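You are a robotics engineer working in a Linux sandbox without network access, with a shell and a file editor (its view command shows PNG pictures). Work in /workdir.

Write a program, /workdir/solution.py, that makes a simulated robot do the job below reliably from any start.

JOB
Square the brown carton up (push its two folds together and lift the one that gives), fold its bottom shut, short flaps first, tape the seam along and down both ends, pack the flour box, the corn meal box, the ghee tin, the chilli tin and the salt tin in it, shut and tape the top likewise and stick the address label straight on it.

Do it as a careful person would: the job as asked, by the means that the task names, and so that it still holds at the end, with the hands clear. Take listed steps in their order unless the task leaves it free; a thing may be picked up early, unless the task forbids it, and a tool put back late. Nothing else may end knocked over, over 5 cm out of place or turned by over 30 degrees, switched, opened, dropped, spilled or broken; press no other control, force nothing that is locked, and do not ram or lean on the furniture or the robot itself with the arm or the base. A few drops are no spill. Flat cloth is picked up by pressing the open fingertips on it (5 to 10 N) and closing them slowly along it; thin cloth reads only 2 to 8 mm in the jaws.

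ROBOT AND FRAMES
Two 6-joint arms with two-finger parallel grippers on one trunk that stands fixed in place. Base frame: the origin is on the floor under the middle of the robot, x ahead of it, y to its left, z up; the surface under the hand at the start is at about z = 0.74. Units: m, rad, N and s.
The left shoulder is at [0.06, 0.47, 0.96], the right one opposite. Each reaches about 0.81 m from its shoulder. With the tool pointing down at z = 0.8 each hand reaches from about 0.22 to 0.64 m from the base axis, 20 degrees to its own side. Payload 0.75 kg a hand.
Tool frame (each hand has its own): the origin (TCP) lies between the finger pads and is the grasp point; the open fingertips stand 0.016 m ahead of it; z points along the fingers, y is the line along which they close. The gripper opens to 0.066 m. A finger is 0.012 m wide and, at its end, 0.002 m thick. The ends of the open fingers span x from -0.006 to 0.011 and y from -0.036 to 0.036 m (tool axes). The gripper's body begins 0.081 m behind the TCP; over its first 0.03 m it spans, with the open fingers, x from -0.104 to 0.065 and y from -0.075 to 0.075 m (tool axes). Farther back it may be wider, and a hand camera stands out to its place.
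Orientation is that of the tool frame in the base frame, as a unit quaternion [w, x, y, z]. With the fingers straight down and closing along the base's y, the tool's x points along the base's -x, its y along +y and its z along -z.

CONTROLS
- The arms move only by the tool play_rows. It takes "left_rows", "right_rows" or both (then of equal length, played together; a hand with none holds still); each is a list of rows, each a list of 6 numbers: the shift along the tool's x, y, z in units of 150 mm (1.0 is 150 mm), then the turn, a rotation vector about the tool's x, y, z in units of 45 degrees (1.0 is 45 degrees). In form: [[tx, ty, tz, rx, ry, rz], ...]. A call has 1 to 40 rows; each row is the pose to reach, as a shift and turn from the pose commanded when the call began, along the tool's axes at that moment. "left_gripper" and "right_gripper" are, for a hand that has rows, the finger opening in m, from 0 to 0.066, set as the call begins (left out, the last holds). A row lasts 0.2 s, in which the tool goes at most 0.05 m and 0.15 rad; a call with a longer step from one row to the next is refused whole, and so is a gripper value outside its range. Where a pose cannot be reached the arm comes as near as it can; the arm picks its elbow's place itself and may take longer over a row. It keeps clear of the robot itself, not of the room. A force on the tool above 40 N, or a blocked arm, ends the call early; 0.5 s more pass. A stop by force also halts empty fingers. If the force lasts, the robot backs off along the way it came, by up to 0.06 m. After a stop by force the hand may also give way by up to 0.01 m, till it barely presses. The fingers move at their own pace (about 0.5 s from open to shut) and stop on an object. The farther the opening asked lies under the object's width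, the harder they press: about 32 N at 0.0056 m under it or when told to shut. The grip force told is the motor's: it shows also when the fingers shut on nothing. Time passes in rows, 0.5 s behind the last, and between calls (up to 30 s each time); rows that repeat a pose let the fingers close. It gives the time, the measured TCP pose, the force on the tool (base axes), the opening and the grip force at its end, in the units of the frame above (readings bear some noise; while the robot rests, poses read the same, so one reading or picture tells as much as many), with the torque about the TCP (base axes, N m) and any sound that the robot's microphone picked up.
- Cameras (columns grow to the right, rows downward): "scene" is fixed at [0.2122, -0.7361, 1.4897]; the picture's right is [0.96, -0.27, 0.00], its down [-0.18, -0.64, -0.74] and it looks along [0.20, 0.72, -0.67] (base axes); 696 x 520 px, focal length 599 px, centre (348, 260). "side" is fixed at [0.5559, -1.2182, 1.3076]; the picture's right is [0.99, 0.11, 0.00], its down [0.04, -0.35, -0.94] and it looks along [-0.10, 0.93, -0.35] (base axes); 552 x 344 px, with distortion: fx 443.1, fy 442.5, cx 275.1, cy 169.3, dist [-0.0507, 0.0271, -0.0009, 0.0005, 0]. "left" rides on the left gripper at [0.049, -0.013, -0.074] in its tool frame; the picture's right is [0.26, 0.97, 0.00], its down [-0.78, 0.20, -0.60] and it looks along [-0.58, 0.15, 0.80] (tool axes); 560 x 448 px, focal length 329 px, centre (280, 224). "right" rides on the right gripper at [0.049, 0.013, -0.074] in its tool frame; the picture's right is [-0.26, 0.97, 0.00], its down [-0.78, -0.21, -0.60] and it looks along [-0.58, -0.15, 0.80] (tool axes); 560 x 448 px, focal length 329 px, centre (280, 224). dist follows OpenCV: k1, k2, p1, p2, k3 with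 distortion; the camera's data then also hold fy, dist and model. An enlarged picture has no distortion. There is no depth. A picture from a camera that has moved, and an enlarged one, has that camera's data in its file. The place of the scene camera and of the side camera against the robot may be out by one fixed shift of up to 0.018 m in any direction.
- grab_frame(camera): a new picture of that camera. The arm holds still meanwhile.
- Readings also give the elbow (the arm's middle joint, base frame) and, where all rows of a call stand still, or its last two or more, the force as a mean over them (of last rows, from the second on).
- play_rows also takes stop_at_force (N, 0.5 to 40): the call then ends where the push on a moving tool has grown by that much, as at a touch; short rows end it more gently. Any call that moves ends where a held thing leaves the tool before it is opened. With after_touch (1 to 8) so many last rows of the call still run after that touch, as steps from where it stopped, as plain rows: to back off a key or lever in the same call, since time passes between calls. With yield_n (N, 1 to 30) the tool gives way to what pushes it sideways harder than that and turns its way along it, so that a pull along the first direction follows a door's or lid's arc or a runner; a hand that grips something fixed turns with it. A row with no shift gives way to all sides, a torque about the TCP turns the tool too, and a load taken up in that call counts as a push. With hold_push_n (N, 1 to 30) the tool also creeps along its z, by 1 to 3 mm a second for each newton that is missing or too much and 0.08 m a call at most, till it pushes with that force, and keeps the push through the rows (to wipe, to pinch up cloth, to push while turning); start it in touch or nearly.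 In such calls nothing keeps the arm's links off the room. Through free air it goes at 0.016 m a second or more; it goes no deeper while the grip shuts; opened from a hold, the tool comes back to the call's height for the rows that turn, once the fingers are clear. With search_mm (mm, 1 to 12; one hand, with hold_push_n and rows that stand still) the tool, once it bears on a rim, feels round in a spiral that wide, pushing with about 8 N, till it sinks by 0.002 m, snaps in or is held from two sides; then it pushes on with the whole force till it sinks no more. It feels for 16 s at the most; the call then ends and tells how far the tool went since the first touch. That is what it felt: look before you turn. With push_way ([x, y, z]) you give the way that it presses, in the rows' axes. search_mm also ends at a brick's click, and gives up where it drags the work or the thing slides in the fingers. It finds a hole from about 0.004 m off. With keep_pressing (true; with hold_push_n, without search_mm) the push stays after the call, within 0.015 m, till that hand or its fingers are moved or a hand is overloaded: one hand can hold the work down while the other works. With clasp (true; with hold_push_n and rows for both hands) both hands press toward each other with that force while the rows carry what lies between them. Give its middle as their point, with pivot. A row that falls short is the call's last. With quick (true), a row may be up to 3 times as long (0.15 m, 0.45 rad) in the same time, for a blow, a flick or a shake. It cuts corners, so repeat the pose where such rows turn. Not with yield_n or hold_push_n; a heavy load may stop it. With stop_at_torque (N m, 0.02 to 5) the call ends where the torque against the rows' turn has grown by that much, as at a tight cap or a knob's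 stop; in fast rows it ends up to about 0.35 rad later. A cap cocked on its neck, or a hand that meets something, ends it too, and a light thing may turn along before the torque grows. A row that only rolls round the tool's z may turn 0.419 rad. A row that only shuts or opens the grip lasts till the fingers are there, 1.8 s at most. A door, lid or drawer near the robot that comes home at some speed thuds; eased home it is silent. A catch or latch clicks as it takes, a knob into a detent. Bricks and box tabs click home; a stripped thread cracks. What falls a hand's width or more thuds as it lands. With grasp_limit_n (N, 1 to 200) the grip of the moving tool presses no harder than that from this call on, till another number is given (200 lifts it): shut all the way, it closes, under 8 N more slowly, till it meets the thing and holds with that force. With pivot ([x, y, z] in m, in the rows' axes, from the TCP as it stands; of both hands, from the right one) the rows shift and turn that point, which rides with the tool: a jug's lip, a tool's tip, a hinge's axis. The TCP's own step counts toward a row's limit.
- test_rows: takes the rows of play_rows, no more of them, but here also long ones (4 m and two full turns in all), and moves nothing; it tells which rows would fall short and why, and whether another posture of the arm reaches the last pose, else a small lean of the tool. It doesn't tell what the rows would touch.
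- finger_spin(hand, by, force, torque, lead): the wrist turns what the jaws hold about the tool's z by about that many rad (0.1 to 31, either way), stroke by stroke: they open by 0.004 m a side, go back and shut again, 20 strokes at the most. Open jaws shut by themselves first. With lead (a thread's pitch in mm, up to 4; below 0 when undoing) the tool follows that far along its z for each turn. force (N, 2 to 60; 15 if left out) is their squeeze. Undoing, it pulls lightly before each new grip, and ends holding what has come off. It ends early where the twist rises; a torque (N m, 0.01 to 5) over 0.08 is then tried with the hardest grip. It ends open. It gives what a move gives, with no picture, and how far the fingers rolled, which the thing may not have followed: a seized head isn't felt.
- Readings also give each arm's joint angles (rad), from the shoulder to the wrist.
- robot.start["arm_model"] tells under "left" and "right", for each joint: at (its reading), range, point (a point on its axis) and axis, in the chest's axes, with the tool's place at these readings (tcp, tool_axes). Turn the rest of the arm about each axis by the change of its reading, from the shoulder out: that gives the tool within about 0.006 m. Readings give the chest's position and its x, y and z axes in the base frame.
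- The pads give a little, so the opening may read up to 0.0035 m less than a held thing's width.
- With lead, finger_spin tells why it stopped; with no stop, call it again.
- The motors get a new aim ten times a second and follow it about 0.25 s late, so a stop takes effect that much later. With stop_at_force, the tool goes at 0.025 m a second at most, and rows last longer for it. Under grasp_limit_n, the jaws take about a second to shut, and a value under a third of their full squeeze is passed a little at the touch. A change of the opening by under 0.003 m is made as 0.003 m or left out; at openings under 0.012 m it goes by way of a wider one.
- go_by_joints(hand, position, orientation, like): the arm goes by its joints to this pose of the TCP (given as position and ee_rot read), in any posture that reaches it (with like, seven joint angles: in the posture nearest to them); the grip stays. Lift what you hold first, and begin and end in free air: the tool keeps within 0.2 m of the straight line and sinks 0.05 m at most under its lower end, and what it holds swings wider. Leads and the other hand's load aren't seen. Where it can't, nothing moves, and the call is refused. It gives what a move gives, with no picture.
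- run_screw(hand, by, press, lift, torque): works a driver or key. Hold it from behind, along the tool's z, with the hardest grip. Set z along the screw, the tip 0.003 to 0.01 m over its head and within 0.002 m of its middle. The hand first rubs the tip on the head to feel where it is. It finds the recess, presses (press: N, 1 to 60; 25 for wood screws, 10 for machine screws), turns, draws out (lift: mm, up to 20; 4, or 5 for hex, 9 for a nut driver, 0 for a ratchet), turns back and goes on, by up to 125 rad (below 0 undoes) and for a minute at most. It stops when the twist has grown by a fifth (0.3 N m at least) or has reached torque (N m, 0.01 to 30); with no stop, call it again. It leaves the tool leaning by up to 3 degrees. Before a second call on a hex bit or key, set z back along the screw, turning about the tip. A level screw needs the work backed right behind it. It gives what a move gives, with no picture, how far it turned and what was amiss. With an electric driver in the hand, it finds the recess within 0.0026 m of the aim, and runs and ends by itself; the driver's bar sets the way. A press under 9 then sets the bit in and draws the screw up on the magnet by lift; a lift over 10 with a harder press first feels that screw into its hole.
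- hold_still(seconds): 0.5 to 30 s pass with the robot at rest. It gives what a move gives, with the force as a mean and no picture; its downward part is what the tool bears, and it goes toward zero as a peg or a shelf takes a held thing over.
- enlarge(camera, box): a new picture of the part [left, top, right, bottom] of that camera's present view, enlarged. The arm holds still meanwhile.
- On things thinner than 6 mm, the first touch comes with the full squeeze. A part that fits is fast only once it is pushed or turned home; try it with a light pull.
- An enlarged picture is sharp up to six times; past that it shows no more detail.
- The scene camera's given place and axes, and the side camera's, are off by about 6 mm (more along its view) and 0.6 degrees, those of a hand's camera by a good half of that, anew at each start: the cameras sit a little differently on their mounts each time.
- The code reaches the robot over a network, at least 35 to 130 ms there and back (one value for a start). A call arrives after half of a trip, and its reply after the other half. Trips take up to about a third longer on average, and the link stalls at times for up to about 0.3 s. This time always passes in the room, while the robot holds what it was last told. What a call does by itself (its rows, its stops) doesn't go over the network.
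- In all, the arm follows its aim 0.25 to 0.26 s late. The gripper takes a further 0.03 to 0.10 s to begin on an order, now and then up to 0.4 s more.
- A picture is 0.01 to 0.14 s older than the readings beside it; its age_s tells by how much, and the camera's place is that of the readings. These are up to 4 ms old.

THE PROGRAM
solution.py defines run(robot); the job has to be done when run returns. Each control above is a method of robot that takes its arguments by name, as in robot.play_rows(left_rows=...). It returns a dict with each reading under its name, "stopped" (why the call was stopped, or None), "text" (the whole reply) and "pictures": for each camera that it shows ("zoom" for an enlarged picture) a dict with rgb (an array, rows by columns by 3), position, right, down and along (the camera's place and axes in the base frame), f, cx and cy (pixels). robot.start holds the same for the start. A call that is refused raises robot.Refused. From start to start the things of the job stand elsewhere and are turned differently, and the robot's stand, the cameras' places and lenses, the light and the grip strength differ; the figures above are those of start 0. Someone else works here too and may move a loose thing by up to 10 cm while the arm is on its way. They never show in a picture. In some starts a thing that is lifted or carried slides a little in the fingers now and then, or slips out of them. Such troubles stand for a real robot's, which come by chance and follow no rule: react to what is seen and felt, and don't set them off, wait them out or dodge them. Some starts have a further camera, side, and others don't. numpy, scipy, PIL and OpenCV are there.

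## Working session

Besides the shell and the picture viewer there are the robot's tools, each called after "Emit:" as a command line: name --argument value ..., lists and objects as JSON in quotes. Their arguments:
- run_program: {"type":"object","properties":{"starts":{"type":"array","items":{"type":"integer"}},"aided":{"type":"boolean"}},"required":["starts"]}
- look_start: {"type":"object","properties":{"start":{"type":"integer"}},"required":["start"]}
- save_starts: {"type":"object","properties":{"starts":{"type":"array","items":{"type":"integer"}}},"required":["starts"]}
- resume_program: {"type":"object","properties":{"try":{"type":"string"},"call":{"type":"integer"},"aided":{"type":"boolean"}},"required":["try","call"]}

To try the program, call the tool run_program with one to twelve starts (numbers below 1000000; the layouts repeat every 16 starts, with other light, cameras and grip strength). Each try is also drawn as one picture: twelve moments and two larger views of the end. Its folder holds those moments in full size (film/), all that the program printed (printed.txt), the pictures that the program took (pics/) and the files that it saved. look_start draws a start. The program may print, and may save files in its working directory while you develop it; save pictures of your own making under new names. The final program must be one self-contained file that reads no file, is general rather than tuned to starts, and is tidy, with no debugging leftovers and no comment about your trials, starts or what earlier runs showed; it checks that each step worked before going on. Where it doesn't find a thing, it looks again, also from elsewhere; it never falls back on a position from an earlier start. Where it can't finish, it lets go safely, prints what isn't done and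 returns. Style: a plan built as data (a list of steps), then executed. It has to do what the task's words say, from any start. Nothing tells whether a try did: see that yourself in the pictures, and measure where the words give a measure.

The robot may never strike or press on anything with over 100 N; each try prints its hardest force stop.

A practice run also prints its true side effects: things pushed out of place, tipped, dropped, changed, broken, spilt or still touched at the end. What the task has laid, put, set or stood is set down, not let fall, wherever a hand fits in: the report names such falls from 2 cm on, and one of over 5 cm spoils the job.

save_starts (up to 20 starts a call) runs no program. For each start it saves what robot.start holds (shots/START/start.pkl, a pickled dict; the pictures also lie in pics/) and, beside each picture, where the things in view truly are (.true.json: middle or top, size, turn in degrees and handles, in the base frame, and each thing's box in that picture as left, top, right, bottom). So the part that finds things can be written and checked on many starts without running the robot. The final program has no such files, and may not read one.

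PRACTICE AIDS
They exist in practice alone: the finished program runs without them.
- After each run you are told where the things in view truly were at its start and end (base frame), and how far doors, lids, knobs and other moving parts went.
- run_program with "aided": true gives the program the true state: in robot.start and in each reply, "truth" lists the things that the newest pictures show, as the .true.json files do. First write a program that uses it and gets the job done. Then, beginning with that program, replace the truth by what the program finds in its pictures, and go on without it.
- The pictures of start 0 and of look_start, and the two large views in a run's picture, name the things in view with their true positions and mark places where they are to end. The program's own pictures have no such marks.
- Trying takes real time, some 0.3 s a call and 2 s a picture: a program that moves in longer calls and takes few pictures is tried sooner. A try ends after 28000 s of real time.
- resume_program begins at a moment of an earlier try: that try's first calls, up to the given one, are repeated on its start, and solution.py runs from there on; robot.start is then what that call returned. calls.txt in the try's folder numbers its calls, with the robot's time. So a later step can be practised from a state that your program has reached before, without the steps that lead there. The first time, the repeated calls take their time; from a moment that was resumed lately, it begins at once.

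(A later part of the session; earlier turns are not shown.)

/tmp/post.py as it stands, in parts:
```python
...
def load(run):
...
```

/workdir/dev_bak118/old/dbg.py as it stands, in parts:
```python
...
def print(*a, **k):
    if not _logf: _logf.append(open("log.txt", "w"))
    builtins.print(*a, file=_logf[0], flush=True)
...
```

```bash
cd /workdir/dev && cat j1.py j4.py plan.py
```

```text
# ---------------------------------------------------------------- room to work

BOX_DISCS = [(x, 0, 0.036, 0.042) for x in (-0.027, 0, 0.027)]
DISCS = {
    "flour box": BOX_DISCS, "corn meal box": BOX_DISCS,
    "ghee tin": [(0, 0, 0.027, 0.042)], "chilli tin": [(0, 0, 0.023, 0.036)], "salt tin": [(0, 0, 0.023, 0.036)],
    "tape gun": [(0.035, 0.009, 0.056, 0.058), (0.1, -0.03, 0.025, 0.058), (0.14, -0.05, 0.018, 0.058)]
    + [(x, -0.017, 0.015, 0.046) for x in np.arange(-0.145, -0.02, 0.02)],
    "label": [(0.026, 0, 0.08, 0.078), (-0.03, 0, 0.048, 0.078)],
}
GUN_RESERVE = 0.033
HAND_AT_GUN = np.array([[x, 0.04, 0] for x in (-0.06, -0.08, -0.1)])
RAIL = np.array([[x, y, -0.081] for x in (-0.032, 0.032) for y in (-0.075, 0.075)])
FINGERS = np.array([[x, s * y, z] for s in (-1, 1) for x, y, z in ((0, 0.036, TIP), (0.011, 0.038, 0), (-0.011, 0.038, 0),
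                                                                   (0.018, 0.044, -0.025), (-0.018, 0.044, -0.025), (0, 0.055, -0.05))])


def discs(job, names):
    """These things as upright discs: x, y, radius and top."""
    return np.array([[*at(job.spots[name], [x, y, 0])[:2], r, TABLE + top]
                     for name in names for x, y, r, top in DISCS[name]] + [[9, 9, 0, 0]])


def clearance(points, obstacles):
    beside = np.linalg.norm(points[..., None, :2] - obstacles[:, :2], axis=-1) - obstacles[:, 2]
    return np.maximum(beside, points[..., None, 2] - obstacles[:, 3]).min((-1, -2))


def rim_points(long, wide, z=0.0):
    """Points round a rectangle."""
    ts = np.linspace(-0.5, 0.5, 9)
    return np.array([[long * a, wide * b, z] for t in ts for s in (-0.5, 0.5) for a, b in ((t, s), (s, t))])


def off_platform(points, height):
    """How far these points keep from the robot's platform, if it counts as so high."""
    return np.maximum(points[..., 0] - PLATFORM - 0.005, points[..., 2] - height).min(-1)


def hand_points(poses):
    return np.concatenate([at(T, np.vstack([FINGERS, HAND[2:]])) for T in poses])


Work = collections.namedtuple("Work", "left right outline support uses_gun", defaults=[False])


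def margins(job, work, frames):
    """By how much, at each of these frames, the work stays in reach, on the table and clear of gun, label and robot."""
    frames = np.array(frames)
    world = lambda p: np.einsum("nij,pj->npi", frames[:, :3, :3], np.array(p)) + frames[:, None, :3, 3]
    outline = world(work.outline)
    points = np.concatenate([outline, world(hand_points(work.left + work.right))], 1)
    reach = [REACH - np.linalg.norm(world([at(T, [0, 0, -0.2]) for T in poses]) - arm.shoulder, axis=2).max(1)
             for arm, poses in zip(job.arms, (work.left, work.right)) if poses]
    if work.uses_gun:
        reach[1] -= GUN_RESERVE
        reach.append(clearance(outline, np.array([[*p[:2], 0.018, 9] for p in at(job.spots["tape gun"], HAND_AT_GUN)])))
    return np.array(reach + [frames[:, 0, 3] - job.near - work.support, job.far + 0.01 - outline[..., 0].max(1),
                             off_platform(points, 0.845),
                             off_platform(world(np.concatenate([at(T, RAIL) for T in work.left + work.right])), 0.877),
                             clearance(points, discs(job, ("tape gun", "label"))) - 0.008])


def suits(job, work, F):
    return margins(job, work, [F]).min() > 0


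def site(job, work, yaws, liked):
    """The frame that leaves the work the widest margin and, of those with enough, lies nearest to the one liked."""
    frames = [level([x, y, TABLE], rad(a)) for x in np.arange(job.near + work.support - 0.02, job.far - 0.1, 0.01)
              for y in np.arange(-0.08, 0.22, 0.01) for a in yaws]
    least = np.concatenate([margins(job, work, frames[i:i + 200]).min(0) for i in range(0, len(frames), 200)])
    far = [np.linalg.norm(F[:2, 3] - liked[:2, 3]) + 0.15 * abs(wrap(yaw_of(F) - yaw_of(liked))) for F in frames]
    best = frames[np.argmax(np.minimum(least, 0.012) - 0.05 * np.array(far))]  #D
    log("   site", mm(best[:2, 3]), round(deg(yaw_of(best))), mm(margins(job, work, [best])[:, 0]))  #D
    return frames[np.argmax(np.minimum(least, 0.012) - 0.05 * np.array(far))]


# ---------------------------------------------------------------- the goods

def facing(job, name, lean):
    """The frame of one of the goods, turned as far as it looks the same, that leaves the hand most room."""
    F, L = job.spots[name], job.L
    home = math.atan2(*(L.shoulder - F[:3, 3])[1::-1])
    turns = np.radians(range(-90, 91, 15)) if "tin" in name else wrap(yaw_of(F) - home + np.array([0, math.pi]))
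    others = discs(job, [other for other in job.spots if other != name])
    if job.upright:
        others = np.vstack([others, [[*p[:2], 0.01, TABLE + 0.15] for p in at(job.box, rim_points(0.33, 0.27))]])

    def merit(turn):
        T = level(F[:3, 3], home + turn) @ grip_of(name, lean)
        room = clearance(hand_points([T]), others), REACH - L.span(T), L.wall - 0.01 - at(T, HAND)[:, 1].max()
        return min(*room, 2 * off_platform(at(T, RAIL), 0.877), 0.015) - 0.005 * abs(turn)

    return level(F[:3, 3], home + max(turns, key=merit))


def within_reach(job, T):
    """T, leant by up to 8 degrees about the fingertips if that brings the wrist within reach."""
    out = np.cross(UP, T[:3, 3] - job.L.shoulder)
    for lean in (0, 3, 6, 8):
        leant = swung(T, at(T, [0, 0, TIP]), out, -rad(lean))
        if job.L.span(leant) < REACH - 0.005:
            break
    return leant


def above(arm, T, height):
    """T raised by height, and drawn in toward the shoulder as far as the arm needs."""
    return arm.drawn_in(shifted(T, height * UP), REACH)


def draw_near(job, name):
    """Slide a thing that is out of the grip's reach toward the shoulder, with the shut fingers on its top."""
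    L, F = job.L, job.spots[name]
    out = unit((F[:3, 3] - L.shoulder) * [1, 1, 0])
    T = tip(F[:3, 3] + THINGS[name].size[2] * UP, axes(slant(38, out), x=-out))
    way = np.linalg.norm((F[:3, 3] - L.shoulder)[:2]) - 0.56
    job.ready(L, [shifted(T, 0.08 * UP - 0.06 * out), T, shifted(T, -way * out)])
    job.move({L: shifted(T, 0.02 * UP)}, grips={L: 0})
    job.settle(L)
    job.move({L: T}, pushes={L: -5 * UP}, step=0.008)
    job.move({L: shifted(T, -way * out)}, pushes={L: -5 * UP - 3 * out}, step=0.01)
    job.move({L: shifted(L.aim, 0.08 * UP)}, grips={L: 0.066})
    job.spots[name] = shifted(F, -way * out)


def pick(job, name, lean):
    """Take one of the goods in the left hand. Returns its frame as it was taken and the tool's pose in that, or None."""
    L, H = job.L, grip_of(name, lean)
    seek(job, name)
    F = facing(job, name, lean)
    if L.span(within_reach(job, F @ H)) > REACH + 0.004:
        return draw_near(job, name)
    T = within_reach(job, F @ H)
    job.ready(L, [above(L, T, 0.15), T])
    job.move({L: above(L, T, 0.05)}, grips={L: 0.066})
    F = track(name, job.view(L), F)
    if F is None:
        job.move({L: above(L, T, 0.15)})
        return None
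    job.spots[name], T = F, within_reach(job, F @ H)
    job.settle(L)
    job.move({L: [above(L, T, 0.035), T]}, step=0.012)
    brief("at " + name, "L", False)  #D
    if abs(L.T[2, 3] - T[2, 3]) < 0.008:
        job.move({}, grips={L: 0}, rest=5, grasp_limit_n=15)
        brief("shut", "L", False)  #D
        if holds(job, name):
            return F, shifted(inv(F) @ T, -(L.lag @ F[:3, :3]) * [1, 0, 1])
    job.move({}, grips={L: 0.066}, rest=2)
    job.move({L: above(L, T, 0.15)})
    return None


def holds(job, name):
    return abs(job.L.gap - THINGS[name].size[1] + 0.001) < 0.005


def set_down(job, name, goal, H, height):
    """Lower what the left hand holds at H from this height to the frame goal(), and let go there. Returns whether it could."""
    L = job.L
    for _ in range(3):
        for _ in range(2):
            G = goal()
            T, rise = within_reach(job, G @ H), TABLE + height - G[2, 3]
            job.ready(L, [above(L, T, rise), T])
            if not holds(job, name):
                return False
        job.settle(L)
        job.move({L: shifted(T, 0.006 * UP)}, step=0.012)
        job.move({L: T}, pushes={L: -2.5 * UP}, step=0.008, rest=1)
        brief("down " + name, "L")  #D
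        if not holds(job, name):
            return False
        if L.tips[2] < at(T, [0, 0, TIP])[2] + 0.02:
            L.hold(None)
            job.move({L: L.T}, grips={L: min(L.gap + 0.01, 0.066)}, rest=2)
            job.move({L: above(L, T, 0.05)}, step=0.015)
            job.move({L: above(L, T, max(rise, 0.12))})
            job.spots[name] = G
            return True
        job.move({L: above(L, T, rise)}, step=0.02)
    return False


def transfer(job, name, goal, lean, height):
    """Bring one of the goods to the frame goal(its present frame), over everything up to this height."""
    L = job.L
    for _ in range(6):
        F, H = pick(job, name, lean) or (None, None)
        if F is None:
            continue
        L.hold(1.2)
        job.move({L: above(L, F @ H, 0.03)}, step=0.012)
        if holds(job, name):
            job.move({L: above(L, F @ H, height)}, step=0.02)
        if holds(job, name) and set_down(job, name, lambda: goal(F), H, height):
            return
        if holds(job, name):
            set_down(job, name, lambda: F, H, height)
        L.hold(None)
        job.move({L: above(L, L.aim, max(TABLE + 0.2 - L.tips[2], 0.0))}, grips={L: 0.066})
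    raise Trouble(f"the {name} could not be picked up and carried")


def set_aside(job, name, taken, box):
    """Move one of the goods to the nearest spot that is clear of the points taken, of the box and of the others."""
    def goal(F):
        others = discs(job, [other for other in GOODS if other != name])
        size = THINGS[name].size[0] / 2
        spots = np.array([[x, y, TABLE] for x in np.arange(max(job.near + 0.02 + size, 0.29), 0.58, 0.01)
                          for y in np.arange(0.3, job.L.wall - 0.1, 0.01)])
        gaps = np.minimum.reduce([clearance(spots[:, None], others) - size - 0.035,
                                  np.linalg.norm(spots[:, None, :2] - taken[:, :2], axis=2).min(1) - size - 0.025,
                                  np.linalg.norm(spots[:, None, :2] - box[:, :2], axis=2).min(1) - 0.11])
        best = np.argmax(np.minimum(gaps, 0.015) - 0.03 * np.linalg.norm(spots - F[:3, 3], axis=1))
        log("   aside", name, mm(spots[best]), mm(gaps[best]))  #D
        return level(spots[best], yaw_of(F))

    transfer(job, name, goal, 0, 0.065)


# ---------------------------------------------------------------- turning over and packing

def tip_over(job):
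    """Tip the box onto its far end between both hands."""
    shift_box(job, "bottom", TAPING[HIGH])
    B = job.box
    way = [B @ on_end(angle, height)
           for angle, height in ((0, 0.1), (0, 0.125), (20, 0.15), (45, 0.16), (70, 0.15), (90, 0.125), (90, 0.1086))]
    held = clasp(job, at_wall, way, 0.042)
    measure(job, *likeliest_first(held, on_its_end(shifted(B, -0.0275 * B[:3, 0])), standing(B, 90, 90, False)))


def set_upright(job):
    """Take the box by a flap and bring it from its end onto its bottom."""
    B, goal = job.box, job.sites["packing"]
    E = shifted(B, 0.0275 * B[:3, 0]) @ on_end(90, 0.1086)
    job.park(job.L)
    held = carry_by_flap(job, job.R, ON_SHORT_FLAP, [E] + tumbling(E, goal @ OVERTURNED, 0.0894))
    measure(job, *likeliest_first(held, standing(goal, 0, 0, True), on_its_end(B)))


def splay(job, kind):
    """Bend a pair of the top's flaps outward, so that they leave room for the hand."""
    B, arms = job.box, job.arms
    place = lambda arm, angle, off=0.004: B @ inside_flap(kind, arm.side, angle, off)
    normal = lambda arm, angle: B[:3, :3] @ slant(90 + min(angle, -22), outward(kind, arm.side))
    for arm in arms:
        job.ready(arm, [shifted(place(arm, 0, 0.028), 0.07 * UP)] + [place(arm, a) for a in (0, -45, -102)])
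    job.move({arm: place(arm, 0, 0.028) for arm in arms}, grips={arm: 0.05 * (kind == "long") for arm in arms})
    job.settle(*arms)
    follow(job, arms, [(-angle, more) for angle, more in FOLDING + [(102, 0)]], place, normal)
    job.move({arm: [place(arm, -80), place(arm, -50, 0.015), shifted(place(arm, -40, 0.02), 0.1 * UP)] for arm in arms}, step=0.02)
    job.move({}, grips={arm: 0.066 for arm in arms})
    state("off")  #D


def open_wide(job):
    shift_box(job, "packing", PACKING)
    if job.flaps[:2].max() > -35:
        splay(job, "long")
        measure_box(job, job.box, -53, job.flaps[2:].mean())
    if job.flaps[2:].max() > -35:
        splay(job, "short")
        measure_box(job, job.box, -53, -53)


def lies_in_place(job, name):
    """Whether one of the goods is seen where it was set down, from where the hand is or else from higher up."""
    L, F = job.L, job.spots[name]
    return shows(name, job.view(L), F) or any(shows(name, job.look(L, F[:2, 3], lean), F) for lean in (5, 25))


def pack(job):
    """Stand the tins in the far half of the box, and lay the two boxes, one on the other, in its near half."""
    R, B = job.R, job.box
    job.ready(R, [R.gaze(np.array([max(B[0, 3] - 0.08, 0.25), B[1, 3] - 0.33, TABLE + 0.4]), B[:3, 3] + 0.08 * UP)])
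    box = watch_box(job, job.view(R))
    boxes = sorted(GOODS[:2], key=lambda name: (name not in job.packed, np.linalg.norm(job.spots[name][:3, 3] - job.L.shoulder)))
    for name, (slot, lean) in zip([*GOODS[2:], *boxes], SLOTS):
        if name in job.packed:
            continue
        if job.spots[name][0, 3] < PLATFORM + 0.09:
            rim = at(job.box, rim_points(0.33, 0.27))
            set_aside(job, name, rim, rim)
        transfer(job, name, lambda F: box() @ slot, lean, 0.2)
        check_spot(job, name)  #D
        if not lies_in_place(job, name):
            break
        job.packed.add(name)
    measure_box(job, job.box, -53, -53)


SHUTTING_TOP = [(-50, 0), (-36, 1), (-22, 1), (-8, 1), (4, 0), (16, 0), (28, 0), (40, 0), (52, 0), (64, 0), (77, 0), (90, 0)]


def come_behind(job, arms, kind, gap):
    """Bring hands to the outside of splayed top flaps. Returns where they are to be, by angle."""
    B = job.box
    place = lambda arm, angle, off=0.005: B @ top_flap(kind, arm.side, angle, off)
    for arm in arms:
        job.ready(arm, [above(arm, place(arm, -56, 0.025), 0.1)] + [place(arm, a) for a in (-56, 0, 45, 95)])
    job.move({arm: place(arm, -56, 0.025) for arm in arms}, grips={arm: gap for arm in arms}, rest=1)
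    job.settle(*arms)
    return place


def leave_flaps(job, place):
    job.move({arm: [place(arm, 70), place(arm, 40, 0.02), shifted(place(arm, 30, 0.03), 0.1 * UP)] for arm in job.arms}, step=0.02)
    job.move({}, grips={arm: 0.066 for arm in job.arms})
    state("off")  #D


def fold_top_short(job):
    push = inward(job.box, "short")
    place = come_behind(job, job.arms, "short", 0)
    force = follow(job, job.arms, SHUTTING_TOP + [(97, 0)], place, push)
    follow(job, [job.R], [(110, 0), (125, 0)], place, push, force)
    job.wait(10)
    leave_flaps(job, place)
    measure_box(job, job.box, -53, 60)


def hold_short_flaps(job):
    """Press both short flaps down with the left hand. Returns its way off them."""
    L, B = job.L, job.box
    press = lambda s, z: B @ presser(yaw_of(B), s, z)
    job.ready(L, [press(-0.046, 0.12), press(-0.046, 0.04), press(-0.046, -0.02)])
    job.move({L: press(-0.046, 0.052)}, grips={L: 0})
    job.settle(L)
    for s, z, force in ((-0.046, 0.025, 2), (-0.046, 0.01, 5), (-0.048, -0.004, 7), (-0.05, -0.01, 9)):
        job.move({L: press(s, z)}, pushes={L: -force * UP}, step=0.01)
    brief("presser", "L")  #D
    return [shifted(press(-0.05, 0.02), -0.005 * B[:3, 1]), shifted(press(-0.05, 0.12), -0.04 * B[:3, 1])]


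def fold_top_long(job):
    """Hold the short flaps down while the right long flap comes over them, then fold the left one."""
    L, R, B = job.L, job.R, job.box
    push = inward(B, "long")
    job.ready(R, [B @ shifted(top_flap("long", -1, -56, 0.025), 0.1 * UP)])
    way_off = hold_short_flaps(job) if job.flaps[:2].max() < 0 else [L.aim]
    place = come_behind(job, [R], "long", 0.04)
    force = follow(job, [R], SHUTTING_TOP[:5] + [(14, 0), (24, 0), (33, 0), (42, 0)], place, push)
    job.move({L: way_off}, step=0.015)
    follow(job, [R], SHUTTING_TOP[8:], place, push, force)
    job.move({}, pushes={R: -12 * UP})
    come_behind(job, [L], "long", 0.04)
    follow(job, [L], SHUTTING_TOP + [(90, 0)], place, push)
    job.wait(10)
    leave_flaps(job, place)
    measure_box(job, B, 45, 90)


# ---------------------------------------------------------------- the plan

def stance(name):
    """A check that the carton, as last measured, is in this stance."""
    return lambda job: job.stance == name


def flaps(long=(-90, 120), short=(-90, 120)):
    """A check that the upper flaps, as last measured, lie within these ranges of angles."""
    return lambda job: all(low < angle < high for angle, (low, high) in zip(job.flaps, (long, long, short, short)))


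def let_go(job):
    """Put the tape gun back, take the hands off whatever they touch, and park them."""
    if job.has_gun and holds_gun(job):
        job.move({job.R: shifted(job.R.aim, max(TABLE + 0.3 - job.R.tips[2], 0) * UP)}, step=0.02)
        put_gun_back(job)
    for arm in job.arms:
        arm.hold(None)
        job.move({arm: arm.aim}, grips={arm: min(arm.gap + 0.015, 0.066)}, rest=2)
        job.move({arm: above(arm, arm.aim, max(TABLE + 0.28 - arm.tips[2], 0))}, step=0.02)
    job.park()


Step = collections.namedtuple("Step", "name act worked tries")
PLAN = [
    Step("find the carton", calibrate, stance("flat"), 3),
    Step("find the other things", survey, lambda job: len(job.spots) == len(THINGS), 1),
    Step("make room", make_room, lambda job: not in_the_way(job, -0.01), 2),
    Step("square the carton up", square_up, squared, 5),
    Step("stand it bottom up", stand_up, stance("bottom up"), 3),
    Step("fold the bottom's short flaps", fold_bottom_short, flaps(short=(50, 120)), 3),
    Step("fold the bottom's long flaps", fold_bottom_long, flaps(long=(30, 100), short=(50, 120)), 3),
    Step("tape the bottom", tape_bottom, taped, 5),
    Step("tip the box onto its end", tip_over, stance("on end"), 3),
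    Step("stand it on its bottom", set_upright, stance("upright"), 3),
    Step("open its top wide", open_wide, flaps(long=(-90, -30), short=(-90, -30)), 3),
    Step("pack the goods", pack, lambda job: len(job.packed) == len(GOODS), 3),
    Step("fold the top's short flaps", fold_top_short, flaps(short=(20, 120)), 3),
    Step("fold the top's long flaps", fold_top_long, flaps(long=(25, 100), short=(20, 120)), 3),
    Step("tape the top", tape_top, taped, 5),
    Step("stick the label on", stick_label, labelled, 2),
]


def carry_out(job, step):
    for attempt in range(step.tries):
        job.attempt = attempt
        step.act(job)
        if step.worked(job):
            return
        log("   CHECK FAILED", step.name)  #D
    raise Trouble("it did not come out right")


def run(robot):
    job, to_do = Job(robot), list(PLAN)
    try:
        while to_do:
            carry_out(job, to_do[0])
            to_do.pop(0)
        job.park()
    except (Trouble, robot.Refused) as trouble:
        with contextlib.suppress(Trouble, robot.Refused):
            let_go(job)
        print(f"Stopped: {trouble}. Not done: {'; '.join(step.name for step in to_do) or 'park the hands'}.")
```

```bash
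cd /workdir/dev && cat j0.py; cat b fin; sed -n 1,80p dbg.py
```

```text
# ---------------------------------------------------------------- finding things

GOODS = ("flour box", "corn meal box", "ghee tin", "chilli tin", "salt tin")
ARM_DOUBT = [0.012, 0.012, 0.015, 0.03, 0.03, 0.05] + [0.006] * 3 + [0.002] * 3
PLATFORM = 0.17


class Job(Bot):
    """The robot, and what it has found out about the things on the table."""

    def __init__(self, robot):
        super().__init__(robot)
        self.stance = self.box = self.shear = self.flaps = self.views = None
        self.near = self.far = None
        self.grip = self.gun_home = self.lid = None
        self.spots, self.sites, self.packed = {}, {}, set()
        self.unbroken = self.has_gun = False
        self.attempt = 0

    @property
    def upright(self):
        return self.stance == "upright"

    @property
    def top(self):
        """The height of the standing box's lid over the table."""
        return LOW if self.upright else HIGH

    def view(self, arm):
        return View(self.robot.grab_frame(camera=arm.name)["pictures"][arm.name], arm)

    def aim_at(self, arm, target, lean=15, distance=0.36, swing=0):
        """The pose for a picture of target from the side of the arm's shoulder, or as near to that as the arm reaches."""
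        target = np.array([*target[:2], TABLE + 0.02])
        for turn, more in itertools.product((swing, 0, 30, -30), (0, 10, -10, 20, -20, 30)):
            out = heading(math.atan2(*(target - arm.shoulder)[1::-1]) + rad(turn))
            T = arm.gaze(target - distance * slant(lean + more, out), target, -out)
            hand = at(T, HAND)
            if (0.25 < arm.span(T) < REACH and arm.elbow_out(T) < ELBOW_ROOM
                    and hand[:, 0].min() > 0.08 and hand[:, 1].max() < arm.wall - 0.02):
                return T
        log("      NO LOOK", mm(target))  #D
        return arm.park

    def look(self, arm, target, *how):
        self.ready(arm, [self.aim_at(arm, target, *how)])
        return self.view(arm)

    def park(self, *arms):
        for arm in arms or self.arms:
            self.ready(arm, [arm.park])

    def wait(self, seconds):
        self.took(self.robot.hold_still(seconds=seconds))


def cardboard(views):
    return [view.colour("brown") * (1 - view.colour("orange")) for view in views]


def spot_flat_carton(job):
    """Roughly where the flat carton lies, give or take a half turn."""
    views = []
    for arm in job.arms:
        views.append(job.look(arm, [0.42, 0.06 + 0.12 * job.attempt * arm.side], 25, 0.42))
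        job.park(arm)
    masks = cardboard(views)
    seeds = [[*p, a] for p in blobs(views, masks, TABLE, 0.3) for a in np.radians(range(0, 180, 15))]
    return search(placed([FLAT.reshape(-1, 3)]), seeds, [0.02, 0.02, 0.1], views, masks)[:1]


def varied_looks(arm, target, count=7):
    """Poses that show target and differ in their joint angles as much as can be."""
    found = []
    for x, y, z, roll in itertools.product((0.24, 0.33, 0.42), (-0.06, 0.06, 0.18, 0.3), (1.08, 1.15), range(-120, 121, 40)):
        T = arm.gaze(np.array([x, target[1] + arm.side * y, z]), target, -heading(rad(roll)))
        hand = at(T, HAND)
        if (hand[:, 2].min() > 0.93 and 0.15 < hand[:, 0].min() and hand[:, 0].max() < target[0] + 0.1
                and arm.span(T) < REACH and arm.elbow_out(T) < ELBOW_ROOM):
            q, miss = arm.ik(T, [0.8, 0.3, 1.3, 0, 1.3, 0.5], 20)
            if miss < 3e-4 and q[4] > 0 and arm.room(q, [T]) > 0.3:
                found.append((q, T))
    chosen = found[:1]
    while len(chosen) < min(count, len(found)):
        chosen.append(max(found, key=lambda f: min(np.linalg.norm((f[0] - q) * [2, 2, 2, 1, 1.5, 0.6]) for q, _ in chosen)))
    return [T for _, T in sorted(chosen, key=lambda f: f[0][5])]


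def calibrate(job):
    """Find the flat carton, and from many views of it by how much the joints' readings and the cameras are out."""
    job.park()
    job.move({}, grips={job.L: 0.066, job.R: 0.066})
    errors = lambda x, arm: np.split(x[3:15] if arm is job.L else x[15:], 2)
    for guess in spot_flat_carton(job):
        views = []
        for arm in job.arms:
            for T in varied_looks(arm, np.array([*guess[:2], TABLE])):
                job.ready(arm, [T])
                views.append(job.view(arm))
            job.park(arm)
        masks, cameras = cardboard(views), lambda x: [view.placed(*errors(x, view.arm)) for view in views]
        x, share, _ = max((fit(placed(FLAT), np.r_[guess - [0, 0, half], np.zeros(24)], [0.05, 0.05, 0.2] + 2 * ARM_DOUBT, views, masks,
                               (60, 45, 32, 24, 16, 12, 8, 6, 4, 4, 4), cameras) for half in (0, math.pi)), key=lambda f: f[1])
        log("   calibrated", x[:3], round(share, 2), mm(x[3:15]), mm(x[15:]))  #D
        if share > 0.7:
            for arm in job.arms:
                arm.calibrate(*errors(x, arm))
            for view, camera in zip(views, cameras(x)):
                view.camera = camera
            job.stance, job.box = "flat", level([*x[:2], TABLE], x[2])
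            check_flat(job)  #D
            job.near = -table_edge(views, -X, (-0.46, -0.15), (-0.4, 0.6), -PLATFORM)
            job.far = max(job.near + 0.36, at(job.box, FLAT)[..., 0].max())


def may_lie(job, name):
    """A test of whether a thing may be at a place, given where the others are."""
    def test(p):
        others = [F for other, F in job.spots.items() if other != name and F[2, 3] == TABLE]
        side = p[1] > -0.05 if name in GOODS else p[1] < (job.spots["tape gun"][1, 3] - 0.05 if name == "label" else 0)
        return side and p[0] > job.near - 0.02 and all(np.linalg.norm(p - F[:2, 3]) > 0.04 for F in others)
    return test


def seek(job, name, views=()):
    """Find a thing: in the views at hand, else where it was seen last, else all over its side of the table."""
    arm = job.L if name in GOODS else job.R
    targets = [[x, y] for y in ((0.3, 0.5, 0.12) if arm is job.L else (-0.2, -0.4)) for x in (0.3, 0.46, 0.62)]
    looks = [(job.spots[name][:2, 3], 15, 0.34, swing) for swing in (0, 45) if name in job.spots]
    looks += [(target, lean, 0.38, swing) for lean, swing in ((20, 0), (30, -30 * arm.side)) for target in targets]
    F = find(name, views, may_lie(job, name))
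    while F is None and looks:
        F = find(name, [job.look(arm, *looks.pop(0))], may_lie(job, name))
    if F is None:
        raise Trouble(f"the {name} was not found")
    job.spots[name] = F
    check_spot(job, name)  #D
    return F


def survey(job):
    """Find the goods, the tape gun, the label and the table's left edge, where a wall may stand."""
    views = [job.look(job.L, [job.near + x, y], 20, 0.38) for x, y in ((0.12, 0.28), (0.12, 0.5), (0.35, 0.5), (0.35, 0.28))]
    job.L.wall = table_edge(views, Y, (0.5, 0.85), (job.near, job.near + 0.4), job.L.wall)
    for name in GOODS:
        job.L.wall = max(job.L.wall, seek(job, name, views)[1, 3] + 0.08)
    job.park(job.L)
    views = [job.look(job.R, [job.near + 0.25, y], 20, 0.38) for y in (-0.2, -0.38)]
    for name in ("tape gun", "label"):
        seek(job, name, views)
    job.gun_home = job.spots["tape gun"]
    job.park(job.R)


def around(guess):
    """Values of x, y and yaw round those of guess."""
    return [np.r_[guess[:2] + d, guess[2] + a]
            for d in itertools.product((-0.12, -0.06, 0, 0.06, 0.12), repeat=2) for a in (-0.4, 0, 0.4)]


Stance = collections.namedtuple("Stance", "name shape guess doubt height hinges")


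def match(stance, views):
    """The values at which the carton, in this stance, fits the views; and how well, or 0 if it doesn't."""
    _, shape, guess, doubt, _, hinges = stance
    masks, start = cardboard(views), guess
    for _ in range(4):
        x, share, n = fit(shape, start, doubt, views, masks, (30, 22, 16, 12, 8, 6, 5, 5))
        log("   measure", stance.name, mm(x[:2]), np.degrees(x[2:]).round(1), round(share, 2), n, "views", views[0].n)  #D
        start = swing(coverage(shape, views, masks), x, hinges)
        if start is x and share > 0.55 and n > 60:
            return x, share
        if share < 0.45 or start is x:
            seeds = [np.r_[place, rest[3:]] for place in around(guess) for rest in (guess, start)]
            start = search(shape, seeds, [0.02, 0.02, 0.1] + [0] * (len(guess) - 3), views, masks)[0]
    return start, 0


def measure(job, *stances):
    """Look at the carton with both hands and note in which of these stances, the likeliest first, it is and where."""
    stances = list(stances)
    for attempt in range(3):
        height = max(stance.height for stance in stances)
        job.views, middle, found = [], np.array([*stances[0].guess[:2], TABLE + height / 2]), []
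        for arm in job.arms:
            eye = [max(middle[0] - 0.1, 0.24) + 0.03 * attempt, middle[1] + arm.side * 0.27, TABLE + 0.33 + 0.4 * height]
            job.ready(arm, [arm.gaze(np.array(eye), middle)])
            job.views.append(job.view(arm))
        for i, stance in enumerate(stances):
            x, share = match(stance, job.views)
            stances[i] = stance._replace(guess=x)
            found.append(share)
            if share > 0.8:
                break
        if max(found) > 0:
            job.stance, _, x, *_ = stances[np.argmax(found)]
            job.box, job.flaps, job.shear = level([*x[:2], TABLE], x[2]), np.degrees(x[3:7]), x[-1]
            check_carton(job)  #D
            return
    raise Trouble("the carton could not be measured")


def values_of(F, *more):
    return np.array([*F[:2, 3], yaw_of(F), *more])


def lying_flat(F):
    return Stance("flat", placed(FLAT), values_of(F), [0.03, 0.03, 0.15], 0, [])


def lying_open(F, shear):
    shape = lambda v: placed(carton([0] * 4, [0] * 4, v[3], LYING))(v)
    return Stance("tube", shape, values_of(F, shear), [0.03, 0.03, 0.15, 0.4], 0.15 * math.cos(shear), [3])


def standing(B, long, short, upright):
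    """The standing box: after its place come the angles of its left, right, near and far upper flaps, and its shear."""
    shape = lambda v: placed(carton([v[3], v[5], v[4], v[6]], [upright * math.pi / 2] * 4, v[7]))(v)
    doubt = [0.03, 0.03, 0.15, 0.2, 0.2] + [0.05 if short > 80 else 0.2] * 2 + [0.02 if upright else 0.1]
    guess = values_of(B, *np.radians([long, long, short, short, 0]))
    return Stance("upright" if upright else "bottom up", shape, guess, doubt, 0.16 if upright else 0.25, range(3, 7))


def on_its_end(B):
    shape = lambda v: placed(carton([math.pi / 2] * 4, [0] * 4, v[3], rotm(Y, -math.pi / 2)))(v)
    return Stance("on end", shape, values_of(B, 0), [0.03, 0.03, 0.15, 0.04], 0.2, [])


def measure_box(job, B, long, short):
    """Find the standing box near B, and the angles of its upper flaps, which should be near these."""
    measure(job, standing(B, long, short, job.upright))


def watch_box(job, view):
    """A function that tells where the box has gone since this view, from a new picture of the same hand in the same place."""
    B, shape = job.box, placed(standing(job.box, 0, 0, job.upright).shape([0, 0, 0, *np.radians(job.flaps), 0]) - TABLE * UP)

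    def seen(guess, view):
        masks = cardboard([view])
        for start in (lambda: guess, lambda: search(shape, around(guess), [0.02, 0.02, 0.1], [view], masks)[0]):
            x, share, n = fit(shape, start(), [0.03, 0.03, 0.15], [view], masks, (22, 16, 12, 8, 6, 5, 5))
            log("      watch", mm(x[:2]), round(deg(x[2]), 1), round(share, 2), n)  #D
            if share > 0.6 and n > 40:
                return x
        return guess

    first = last = seen(values_of(B), view)

    def frame():
        nonlocal last
        last = seen(last, job.view(view.arm))
        x = values_of(B) + last - first
        job.box = level([*x[:2], TABLE], x[2])
        return job.box

    return frame
#!/bin/bash
# b [extra python lines]: builds the development solution
cd /workdir/dev; printf '%s\n' "$@" > /tmp/extra.py
./mk.sh core.py vis.py j0.py j1.py poses.py $(ls j[2-9].py) plan.py dbg.py /tmp/extra.py
#!/usr/bin/env python3
"""Builds the final solution.py and lints it."""
import ast, re, builtins, collections, os, sys
os.chdir("/workdir/dev")
src = "".join(open(f + ".py").read() for f in "head core vis j0 j1 poses j2 j3 j4 j5 plan".split())
src = "\n".join(l for l in src.split("\n") if not l.rstrip().endswith("#D")).rstrip() + "\n"
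tree = ast.parse(src)
out = sys.argv[1] if len(sys.argv) > 1 else "/workdir/solution.py"
open(out, "w").write(src)
print(len(src.splitlines()), "lines; longest", max(map(len, src.splitlines())), "; over 140:", sum(len(l) > 140 for l in src.splitlines()))
loads = collections.Counter(n.id for n in ast.walk(tree) if isinstance(n, ast.Name) and isinstance(n.ctx, ast.Load))
attrs = collections.Counter(n.attr for n in ast.walk(tree) if isinstance(n, ast.Attribute) and isinstance(n.ctx, ast.Load))
defined = set(dir(builtins))
for n in ast.walk(tree):
    if isinstance(n, ast.Name) and not isinstance(n.ctx, ast.Load): defined.add(n.id)
    elif isinstance(n, (ast.FunctionDef, ast.ClassDef)): defined.add(n.name)
    elif isinstance(n, ast.arg): defined.add(n.arg)
    elif isinstance(n, ast.alias): defined.add((n.asname or n.name).split(".")[0])
    elif isinstance(n, ast.ExceptHandler) and n.name: defined.add(n.name)
print("undefined:", [n for n in loads if n not in defined])
tops = []
for n in tree.body:
    if isinstance(n, (ast.FunctionDef, ast.ClassDef)): tops.append(n.name)
    elif isinstance(n, ast.Assign): tops += [m.id for t in n.targets for m in ast.walk(t) if isinstance(m, ast.Name) and isinstance(m.ctx, ast.Store)]
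    elif isinstance(n, (ast.Import, ast.ImportFrom)): tops += [(a.asname or a.name) for a in n.names]
print("unused top:", [n for n in tops if not loads[n] and n != "run"], "twice:", [n for n, c in collections.Counter(tops).items() if c > 1])
for c in [n for n in tree.body if isinstance(n, ast.ClassDef)]:
    print(c.name, "unused methods:", [m.name for m in c.body if isinstance(m, ast.FunctionDef) and not attrs[m.name] and not m.name.startswith("__")]) if any(isinstance(m, ast.FunctionDef) and not attrs[m.name] and not m.name.startswith("__") for m in c.body) else 0
print("attrs never read:", sorted({n.attr for n in ast.walk(tree) if isinstance(n, ast.Attribute) and isinstance(n.ctx, ast.Store) and not attrs[n.attr]}))
for f in [n for n in ast.walk(tree) if isinstance(n, ast.FunctionDef)]:
    used = {n.id for n in ast.walk(f) if isinstance(n, ast.Name) and isinstance(n.ctx, ast.Load)}
    names = {a.arg for a in f.args.args} | {n.id for n in ast.walk(f) if isinstance(n, ast.Name) and isinstance(n.ctx, ast.Store)}
    bad = [n for n in names - used if n not in ("_", "self")]
    if bad: print("unused in", f.name, bad)
print("suspicious:", re.findall(r"\b(?:truth|log\(\"|open\(|VERBOSE|brief|mm\(|check_\w+|start \d+|#D)", src))

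# ---------------------------------------------------------------- development aids
import sys, builtins, traceback, pickle, json, time, glob
np.set_printoptions(precision=3, suppress=True, linewidth=200)
VERBOSE, WATCH, deg = False, {}, math.degrees
_logf, TRUTH, COUNT, JOB = [], {}, [0], []
def log(*a, **k):
    if not _logf: _logf.append(open("log.txt", "w"))
    builtins.print(*a, file=_logf[0], flush=True, **k)
def mm(v):
    return str(np.round(np.asarray(v) * 1000).astype(int).tolist()).replace(", ", ",")
def watch_wall(elbow, T):
    for kind, v in (("elbow", elbow[1] - 0.53), ("hand", at(T, HAND)[:, 1].max() - JOB[0].L.wall + 0.003)):
        if v > 0:
            key = kind + " " + "/".join([f.name for f in traceback.extract_stack()[-7:-2] if f.name not in ("move", "ready", "carry_out", "run", "<listcomp>")])
            WATCH[key] = max(WATCH.get(key, (0,)), (v, mm(T[:3, 3])))
def true(name):
    return TRUTH.get(name, (0, None))[1]
def fresh():
    return {n: t for n, (c, t) in TRUTH.items() if c == COUNT[0]}
def state(tag=""):
    out = []
    for n, t in fresh().items():
        if n == "brown carton": out.append(f"C{mm(t['centre'])} y{t['yaw']:.0f} t{t['tilt']}")
        elif "carton" in n and "now" in t:
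            w = n.split()[2:]
            if w[0] in ("back", "right") and w[1] == "wall": continue
            out.append((w[0][0].upper() + ("" if w[1] == "wall" else w[1][0])) + f"={t['now']:.0f}")
    log("   ", tag, " ".join(sorted(out)))
def brief(tag="", arms="LR", st=True):
    job = JOB[0]
    s = str(tag)
    for a in [getattr(job, c) for c in arms]:
        s += f" {a.name[0].upper()} lag={mm(a.lag)} g={a.gap*1000:.1f}"
    state(s) if st else log("   ", s)
def check_flat(job):
    c = true("brown carton")
    if c: log("   flat off by", mm(job.box[:2, 3] - (np.array(c["centre"]) + 0.075 * heading(rad(c["yaw"])))[:2]), round(deg(wrap(yaw_of(job.box) - rad(c["yaw"]))), 1))
def check_carton(job):
    if job.stance == "flat": check_flat(job)
    elif job.stance in ("upright", "bottom up"): check_box(job)
    else: state(job.stance)
def true_box():
    cs, ys = [], []
    for n, t in fresh().items():
        if "carton" in n and "flap" in n and abs(t["axis"][2]) < 0.3:
            p, a = np.array(t["pivot"]), unit(t["axis"]); short = "left" in n or "right" in n
            inward = np.cross(a, UP if p[2] > (0.79 if JOB[0].upright else 0.866) else -UP)
            cs.append(p + (0.105 if short else 0.075) * inward)
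            if not short: ys.append(math.atan2(a[1], a[0]))
    if "brown carton" in fresh(): ys = [rad(true("brown carton")["yaw"])]
    return level([*np.mean(cs, 0)[:2], TABLE], ys[0]) if cs and ys else None
FIXED = {}
def snap(cam, p=None, r=0.2):
    robot = JOB[0].robot
    if p is None: return robot.grab_frame(camera=cam)
    if cam not in FIXED: FIXED[cam] = robot.start.get("pictures", {}).get(cam) or robot.grab_frame(camera=cam)["pictures"][cam]
    P = FIXED[cam]; d = np.asarray(p) - P["position"]; z = d @ P["along"]
    u = P["cx"] + P["f"] * (d @ P["right"]) / z, P["cy"] + P["f"] * (d @ P["down"]) / z; k = P["f"] * r / z
    H, W = P["rgb"].shape[:2]
    robot.enlarge(camera=cam, box=[int(v) for v in (max(0, u[0] - k * W / H), max(0, u[1] - k), min(W, u[0] + k * W / H), min(H, u[1] + k))])
def both(p, r=0.2):
    snap("scene", p, r); snap("side", p, r)
class Proxy:
    def __init__(s, robot):
        s.r, s.start, s.Refused = robot, robot.start, robot.Refused; s.note(robot.start)
    def note(s, r):
        for t in r.get("truth") or []: TRUTH[t["name"]] = (COUNT[0], t)
        if r.get("heard"): log("      heard", r["heard"], r.get("clock"))
        if r.get("stopped"): log("      STOPPED", r["stopped"][:110], r.get("clock"))
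        for k in r:
            if k not in ("stopped", "text", "clock", "truth", "pictures", "chest position", "chest axes", "arm_model", "heard", "taken") and not k.startswith(("left_", "right_", "stop", "hardest")) and "joints allow" not in k and "times" not in k and "hardest" not in k:
                log("      NOTE", k, str(r[k])[:150])
    def __getattr__(s, name):
        def call(**k):
            r = getattr(s.r, name)(**k); COUNT[0] += 1; s.note(r); return r
        return call
def run(robot):
    first, stop = globals().get("FIRST", 0), globals().get("STOP", 99)
    proxy = Proxy(robot)
```

```bash
cd /workdir/dev && ./sec 120_start107 5 200; ./sec 120_start107 6 200; sed -n 80,153p dbg.py; python3 - <<'E'
import pickle,glob
f=sorted(glob.glob('/workdir/shots/*/start.pkl'))[0]
s=pickle.load(open(f,'rb'))
import numpy as np
for n in ('left','right'):
    m=s['arm_model'][n]
    print(n, np.array(m['range']).round(2).tolist())
E
```

```text
== 5 fold the bottom's short flaps (call 102, 254 s, view 28)
 route left [ 0.13 -0.39 2.27 -1.77 -1.01 -2. ] [0.4 0.17 1.56 0.65 1.19 0.24]
 route right [ 0.45 -0.3 2.2 -1.75 -0.71 -1.87] [0.56 0.35 1.3 0.58 1.2 0.45]
 0 0.9 [-1,0,-1] 0.7 [2,-1,0] Bb=0 C[359,41,866] y-89 t90 Fb=0 L=89 Lb=4 Rb=3 Rt=0
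 8 3.7 [1,4,-1] 4.2 [4,-2,-2] Bb=0 C[358,39,866] y-89 t90 Fb=0 L=89 Lb=14 Rb=13 Rt=0
 16 4.1 [0,2,0] 4.2 [4,-4,-2] Bb=0 C[359,39,866] y-89 t90 Fb=0 L=89 Lb=20 Lt=0 Rb=23
 25 4.4 [-2,-1,0] 3.8 [2,-3,-3] Bb=0 C[359,39,866] y-89 t90 Fb=0 L=89 Lb=26 Lt=0 Rb=30
 35 4.6 [-2,-1,0] 3.6 [2,-3,-3] Bb=0 C[359,39,866] y-89 t90 Fb=0 L=89 Lb=36 Lt=0 Rb=39
 48 5.2 [0,0,-1] 4.0 [3,-3,-4] Bb=0 C[358,39,866] y-89 t90 Fb=0 L=89 Lb=48 Lt=0 Rb=50
 62 3.6 [1,3,1] 4.8 [4,-4,-4] Bb=0 C[357,39,866] y-89 t90 Fb=0 L=89 Lb=66 Lt=0 Rb=63
 76 3.5 [1,3,-1] 4.3 [4,-5,0] Bb=0 C[357,39,866] y-89 t90 Fb=0 L=89 Lb=76 Rb=79 Rt=0
 90 3.6 [2,4,0] 4.2 [4,-5,0] Bb=0 C[356,39,866] y-89 t90 Fb=0 L=89 Lb=90 Rb=91 Rt=0
 105 3.1 [2,2,2] 4.3 [4,-3,1] Bb=0 C[356,39,866] y-89 t90 Fb=0 L=89 Lb=105 Lt=0 Rb=104
 120 3.4 [3,2,0] 4.6 [2,-2,0] Bb=0 C[357,39,866] y-89 t90 Fb=0 L=88 Lb=117 Rb=117 Rt=0
 135 2.7 [3,-1,2] 3.8 [1,2,2] Bb=0 C[357,39,866] y-89 t90 Fb=0 L=88 Lb=134 Rb=135 Rt=0
 150 2.3 [2,-1,1] 3.3 [-1,2,0] Bb=0 C[358,39,866] y-88 t90 L=88 Lb=147 Lt=0 Rb=147 Rt=0
 off Bb=0 C[361,40,866] y-89 t90 Fb=0 L=88 Lb=89 Rb=89 Rt=0
 measure bottom up [440,43] [91.5 2.2 -2.3 88.1 88. 2. ] 0.95 380 views 28
 box off by [3,4] 0.5
 Bb=0 C[361,40,866] y-89 t90 Fb=0 L=88 Lb=89 Lt=0 Rb=89 Rt=0
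== 6 fold the bottom's long flaps (call 130, 312 s, view 30)
 pinch L lag=[0,0,0] g=2.5 Bb=-0 Bt=1 C[362,41,866] y-89 t90 Fb=0 L=88 Lb=89 Rb=89
 over L lag=[2,0,3] g=2.5 Bb=-2 Bt=1 C[355,-78,866] y-26 t87 Fb=0 L=88 Lb=89 Rb=89
 down L lag=[2,0,-1] g=2.5 Bb=0 Bt=1 C[356,-82,867] y-25 t90 Fb=0 L=87 Lb=89 Rb=89
 measure bottom up [394,-11] [154.9 3.9 1.5 88.1 88.1 2.9] 0.89 283 views 30
 box off by [3,3] -0.1
 Bb=0 C[356,-82,866] y-25 t90 Fb=0 Ft=1 L=87 Lb=89 Rb=89
 route left [ 0.4 -0.46 2.32 1.39 0.77 1.24] [ 0.46 0.55 1.07 0.93 1.51 -1.62]
 0 0.9 [1,0,0] 1.1 [0,0,3] Bb=3 C[356,-81,867] y-26 t90 Fb=4 Ft=1 L=87 Lb=89 Rb=89
 8 4.5 [1,2,-2] 1.6 [0,-2,1] Bb=13 C[357,-80,866] y-25 t90 Fb=13 Ft=1 L=87 Lb=89 Rb=89
 16 5.1 [1,2,-1] 0.0 [-2,0,1] Bb=21 C[357,-80,866] y-25 t90 Fb=20 Ft=1 L=87 Lb=89 Rb=89
 25 5.5 [-2,-1,-1] 0.0 [-3,0,1] Bb=26 C[357,-80,866] y-25 t90 Fb=29 Ft=1 L=87 Lb=89 Rb=89
 35 5.5 [-1,1,0] 0.0 [-3,1,0] Bb=38 C[357,-80,866] y-25 t90 Fb=38 Ft=0 L=87 Lb=89 Rb=89
 48 5.2 [-1,1,1] 2.3 [-3,0,-4] Bb=55 Bt=3 C[359,-77,866] y-25 t90 Fb=48 L=87 Lb=89 Rb=89
 62 4.2 [0,1,2] 4.7 [-4,-2,-5] Bb=72 Bt=3 C[358,-78,866] y-25 t90 Fb=63 L=87 Lb=89 Rb=89
 76 3.5 [3,3,1] 5.6 [-4,-1,-2] Bb=85 Bt=1 C[357,-81,866] y-26 t90 Fb=82 L=88 Lb=89 Rb=90
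 90 6.0 [-1,1,-7] 9.3 [-1,-3,-7] Bb=90 Bt=0 C[356,-82,866] y-26 t90 Fb=90 L=88 Lb=90 Rb=90
 90 8.4 [-2,0,-6] 12.8 [-2,-2,-7] Bb=90 Bt=0 C[356,-82,866] y-26 t90 Fb=90 L=88 Lb=90 Rb=90
 off Bb=53 C[356,-82,866] y-26 t90 Fb=53 Ft=2 L=88 Lb=89 Rb=89
 route left [ 0.49 0.55 1.07 0.93 1.49 -1.6 ] [ 0.4 -0.47 2.33 1.39 0.76 1.25]
 measure bottom up [394,-10] [154.5 53.4 51.6 88. 88. 2. ] 0.94 274 views 32
 box off by [3,4] 0.5
 Bb=53 C[356,-82,866] y-26 t90 Fb=53 Ft=2 L=88 Lb=89 Rb=89
    proxy = Proxy(robot)
    if globals().get("RESUME"):
        f = open(glob.glob(f"/workdir/runs/{RESUME}*/states.pkl")[0], "rb"); S = []
        while True:
            try: S.append(pickle.load(f))
            except EOFError: break
        first, clock, COUNT[0], arms, d, old = min(S, key=lambda s: abs(s[1] - robot.start["clock"]))
        if int(RESUME[:3]) <= 106:
            first += first > 8
            if d.get("gun_home") is not None: d["gun_home"] = shifted(d["gun_home"], -0.029 * UP)
        log("resumed at step", first, clock, robot.start["clock"])
        for n, v in old.items(): TRUTH.setdefault(n, v)
        job = Job.__new__(Job); job.sounds, job.packed, job.gun_home, job.flaps, job.has_gun = "", set(), None, None, False; job.__dict__.update(d); job.robot = proxy
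        if "stance" not in d: job.stance = "upright" if d["upright"] else "on end" if d["tipped"] else "bottom up" if d["flaps"] is not None else "tube"
        job.L, job.R = job.arms = tuple(Arm.__new__(Arm) for _ in arms)
        for a, v in zip(job.arms, arms): a.wall = max(d.get("left", 0), 0.62); a.__dict__.update(v)
        job.took(robot.start)
    else:
        job = Job(proxy)
    JOB.append(job)
    if "dry_hook" in globals(): robot.bot = job; dry_hook(job); first = FIRST
    out, shots = open("states.pkl", "wb"), open("views.pkl", "wb")
    pickle.dump([a.__dict__ for a in job.arms], shots); nview = [0]
    plain = Job.view
    def view(s, arm):
        v = plain(s, arm)
        pickle.dump(dict(n=nview[0], step=now[0], arm=arm.name, rgb=cv2.imencode(".png", v.rgb)[1].tobytes(), f=v.f, centre=v.centre, reading=v.reading, q=v.q, mount=v.mount, gap=arm.gap,
                         offset=arm.offset, lens=arm.lens, truth={n: t for n, (c, t) in TRUTH.items()}, fresh=list(fresh())), shots); shots.flush()
        v.n = nview[0]; nview[0] += 1
        return v
    Job.view = view; now = [0]
    try:
        for i, step in enumerate(PLAN + [Step("park", Job.park, lambda job: True, 1)]):
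            if i < first: continue
            pickle.dump((i, job.last["clock"], COUNT[0], [a.__dict__ for a in job.arms], {k: v for k, v in job.__dict__.items() if k not in ("robot", "L", "R", "arms", "last", "views")}, TRUTH), out); out.flush()
            log(f"== {i} {step.name} (call {COUNT[0]}, {job.last['clock']:.0f} s, view {nview[0]})"); now[0] = i
            if i > stop: break
            if "views" not in job.__dict__ and i > 4: job.views = [job.view(a) for a in job.arms]
            WATCH.clear(); carry_out(job, step)
            for k, v in WATCH.items(): log("   WALL?", k, mm(v[0]), v[1])
        if "after" in globals(): after(job)
    except Exception:
        log("EXC", [(f.name, f.lineno) for f in traceback.extract_tb(sys.exc_info()[2])][1:], repr(sys.exc_info()[1])); builtins.print("EXC", [f.name for f in traceback.extract_tb(sys.exc_info()[2])][1:], sys.exc_info()[1])
def check_spot(job, name):
    t = true({"tape gun": "red tape gun", "label": "address label"}.get(name, name)); F = job.spots[name]
    if t: log("   spot", name, mm(F[:2, 3]), "off", mm(F[:2, 3] - t["centre"][:2]), "" if "tin" in name else round(deg(wrap(yaw_of(F) - rad(t["yaw"]) - (name != "tape gun") * math.pi / 2, math.pi)), 1))
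def check_box(job):
    B = true_box()
    if B is not None: log("   box off by", mm(job.box[:2, 3] - B[:2, 3]), round(deg(wrap(yaw_of(job.box) - yaw_of(B), math.pi)), 1))
    state()
def true_gun(G):
    t = fresh().get("red tape gun")
    if not t: return None
    c, h = np.array(t["centre"]), np.array(t["handles"][0]); d = unit(c - h); found = []
    for a in np.arange(-20, 20, 0.25):
        z = rotm(d, rad(a)) @ unit(G[:3, 2] - d * (d @ G[:3, 2])); x = rotm(z, -math.atan2(0.0167, 0.0937)) @ d
        cost = ((deg(math.acos(z[2])) - t["tilt"]) / 0.8) ** 2 + (deg(wrap(math.atan2(x[1], x[0]) - rad(t["yaw"]))) / (0.5 + 0.7 / max(math.hypot(*x[:2]), 0.01))) ** 2 + (a / 3) ** 2
        found.append((cost, a, z, x))
    _, _, z, x = min(found, key=lambda f: f[:2])
    return pose(c, axes(z, x=x))
def check_gun(job, H):
    if globals().get("GUNVIEWS"): job.view(job.R)
    G = job.R.T @ inv(H); T = true_gun(G)
    if T is not None: D = inv(G) @ T; log("   gun in hand: handle off", mm(at(D, [-0.04, -0.0167, 0]) - [-0.04, -0.0167, 0]), "roller off", mm(at(D, ROLLER) - ROLLER), "turn", np.degrees(rotvec(D[:3, :3])).round(1), "gap", mm(job.R.gap))
def check_roller(job, top, place):
    if globals().get("GUNVIEWS"): job.view(job.R)
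    G = job.R.T @ inv(job.grip); T = true_gun(G); B = true_box(); x = ""
    if T is not None and B is not None:
        B = level(B[:3, 3], yaw_of(job.box) + wrap(yaw_of(B) - yaw_of(job.box), math.pi)); T = inv(B) @ T
        x = f"true {mm(at(T, ROLLER) - (LOW if job.upright else HIGH) * UP)} axis {np.round(T[:3, 2], 2)} phi {deg(math.atan2(-T[0, 0], -T[2, 0])):.0f} box {mm(at(inv(job.box), B[:3, 3])[:2])} {deg(yaw_of(inv(job.box) @ B)):.1f}"
    log("     ", mm(place[:2]), mm(at(inv(job.box) @ G, ROLLER) - top * UP), mm(job.R.gap), x, "F", round(np.linalg.norm(job.last["right_contact_force"])))
def check_label(job, tag):
    t = fresh().get("address label"); B = true_box()
    if t: log("   label", tag, mm(at(inv(job.box), t["centre"])), round(deg(wrap(rad(t["yaw"] + 90) - yaw_of(job.box), math.pi)), 1), "tilt", t["tilt"], t["foot_top_z"], "in hand", mm(at(inv(job.R.T), t["centre"])), "lag", mm(job.R.lag), "gap", job.R.gap)
left [[-3.05, 3.05], [-1.82, 1.22], [0.0, 0.0], [0.03, 3.11], [-3.05, 3.05], [-1.83, 2.2], [-3.05, 3.05]]
right [[-3.05, 3.05], [-1.82, 1.22], [0.0, 0.0], [0.03, 3.11], [-3.05, 3.05], [-1.83, 2.2], [-3.05, 3.05]]
```

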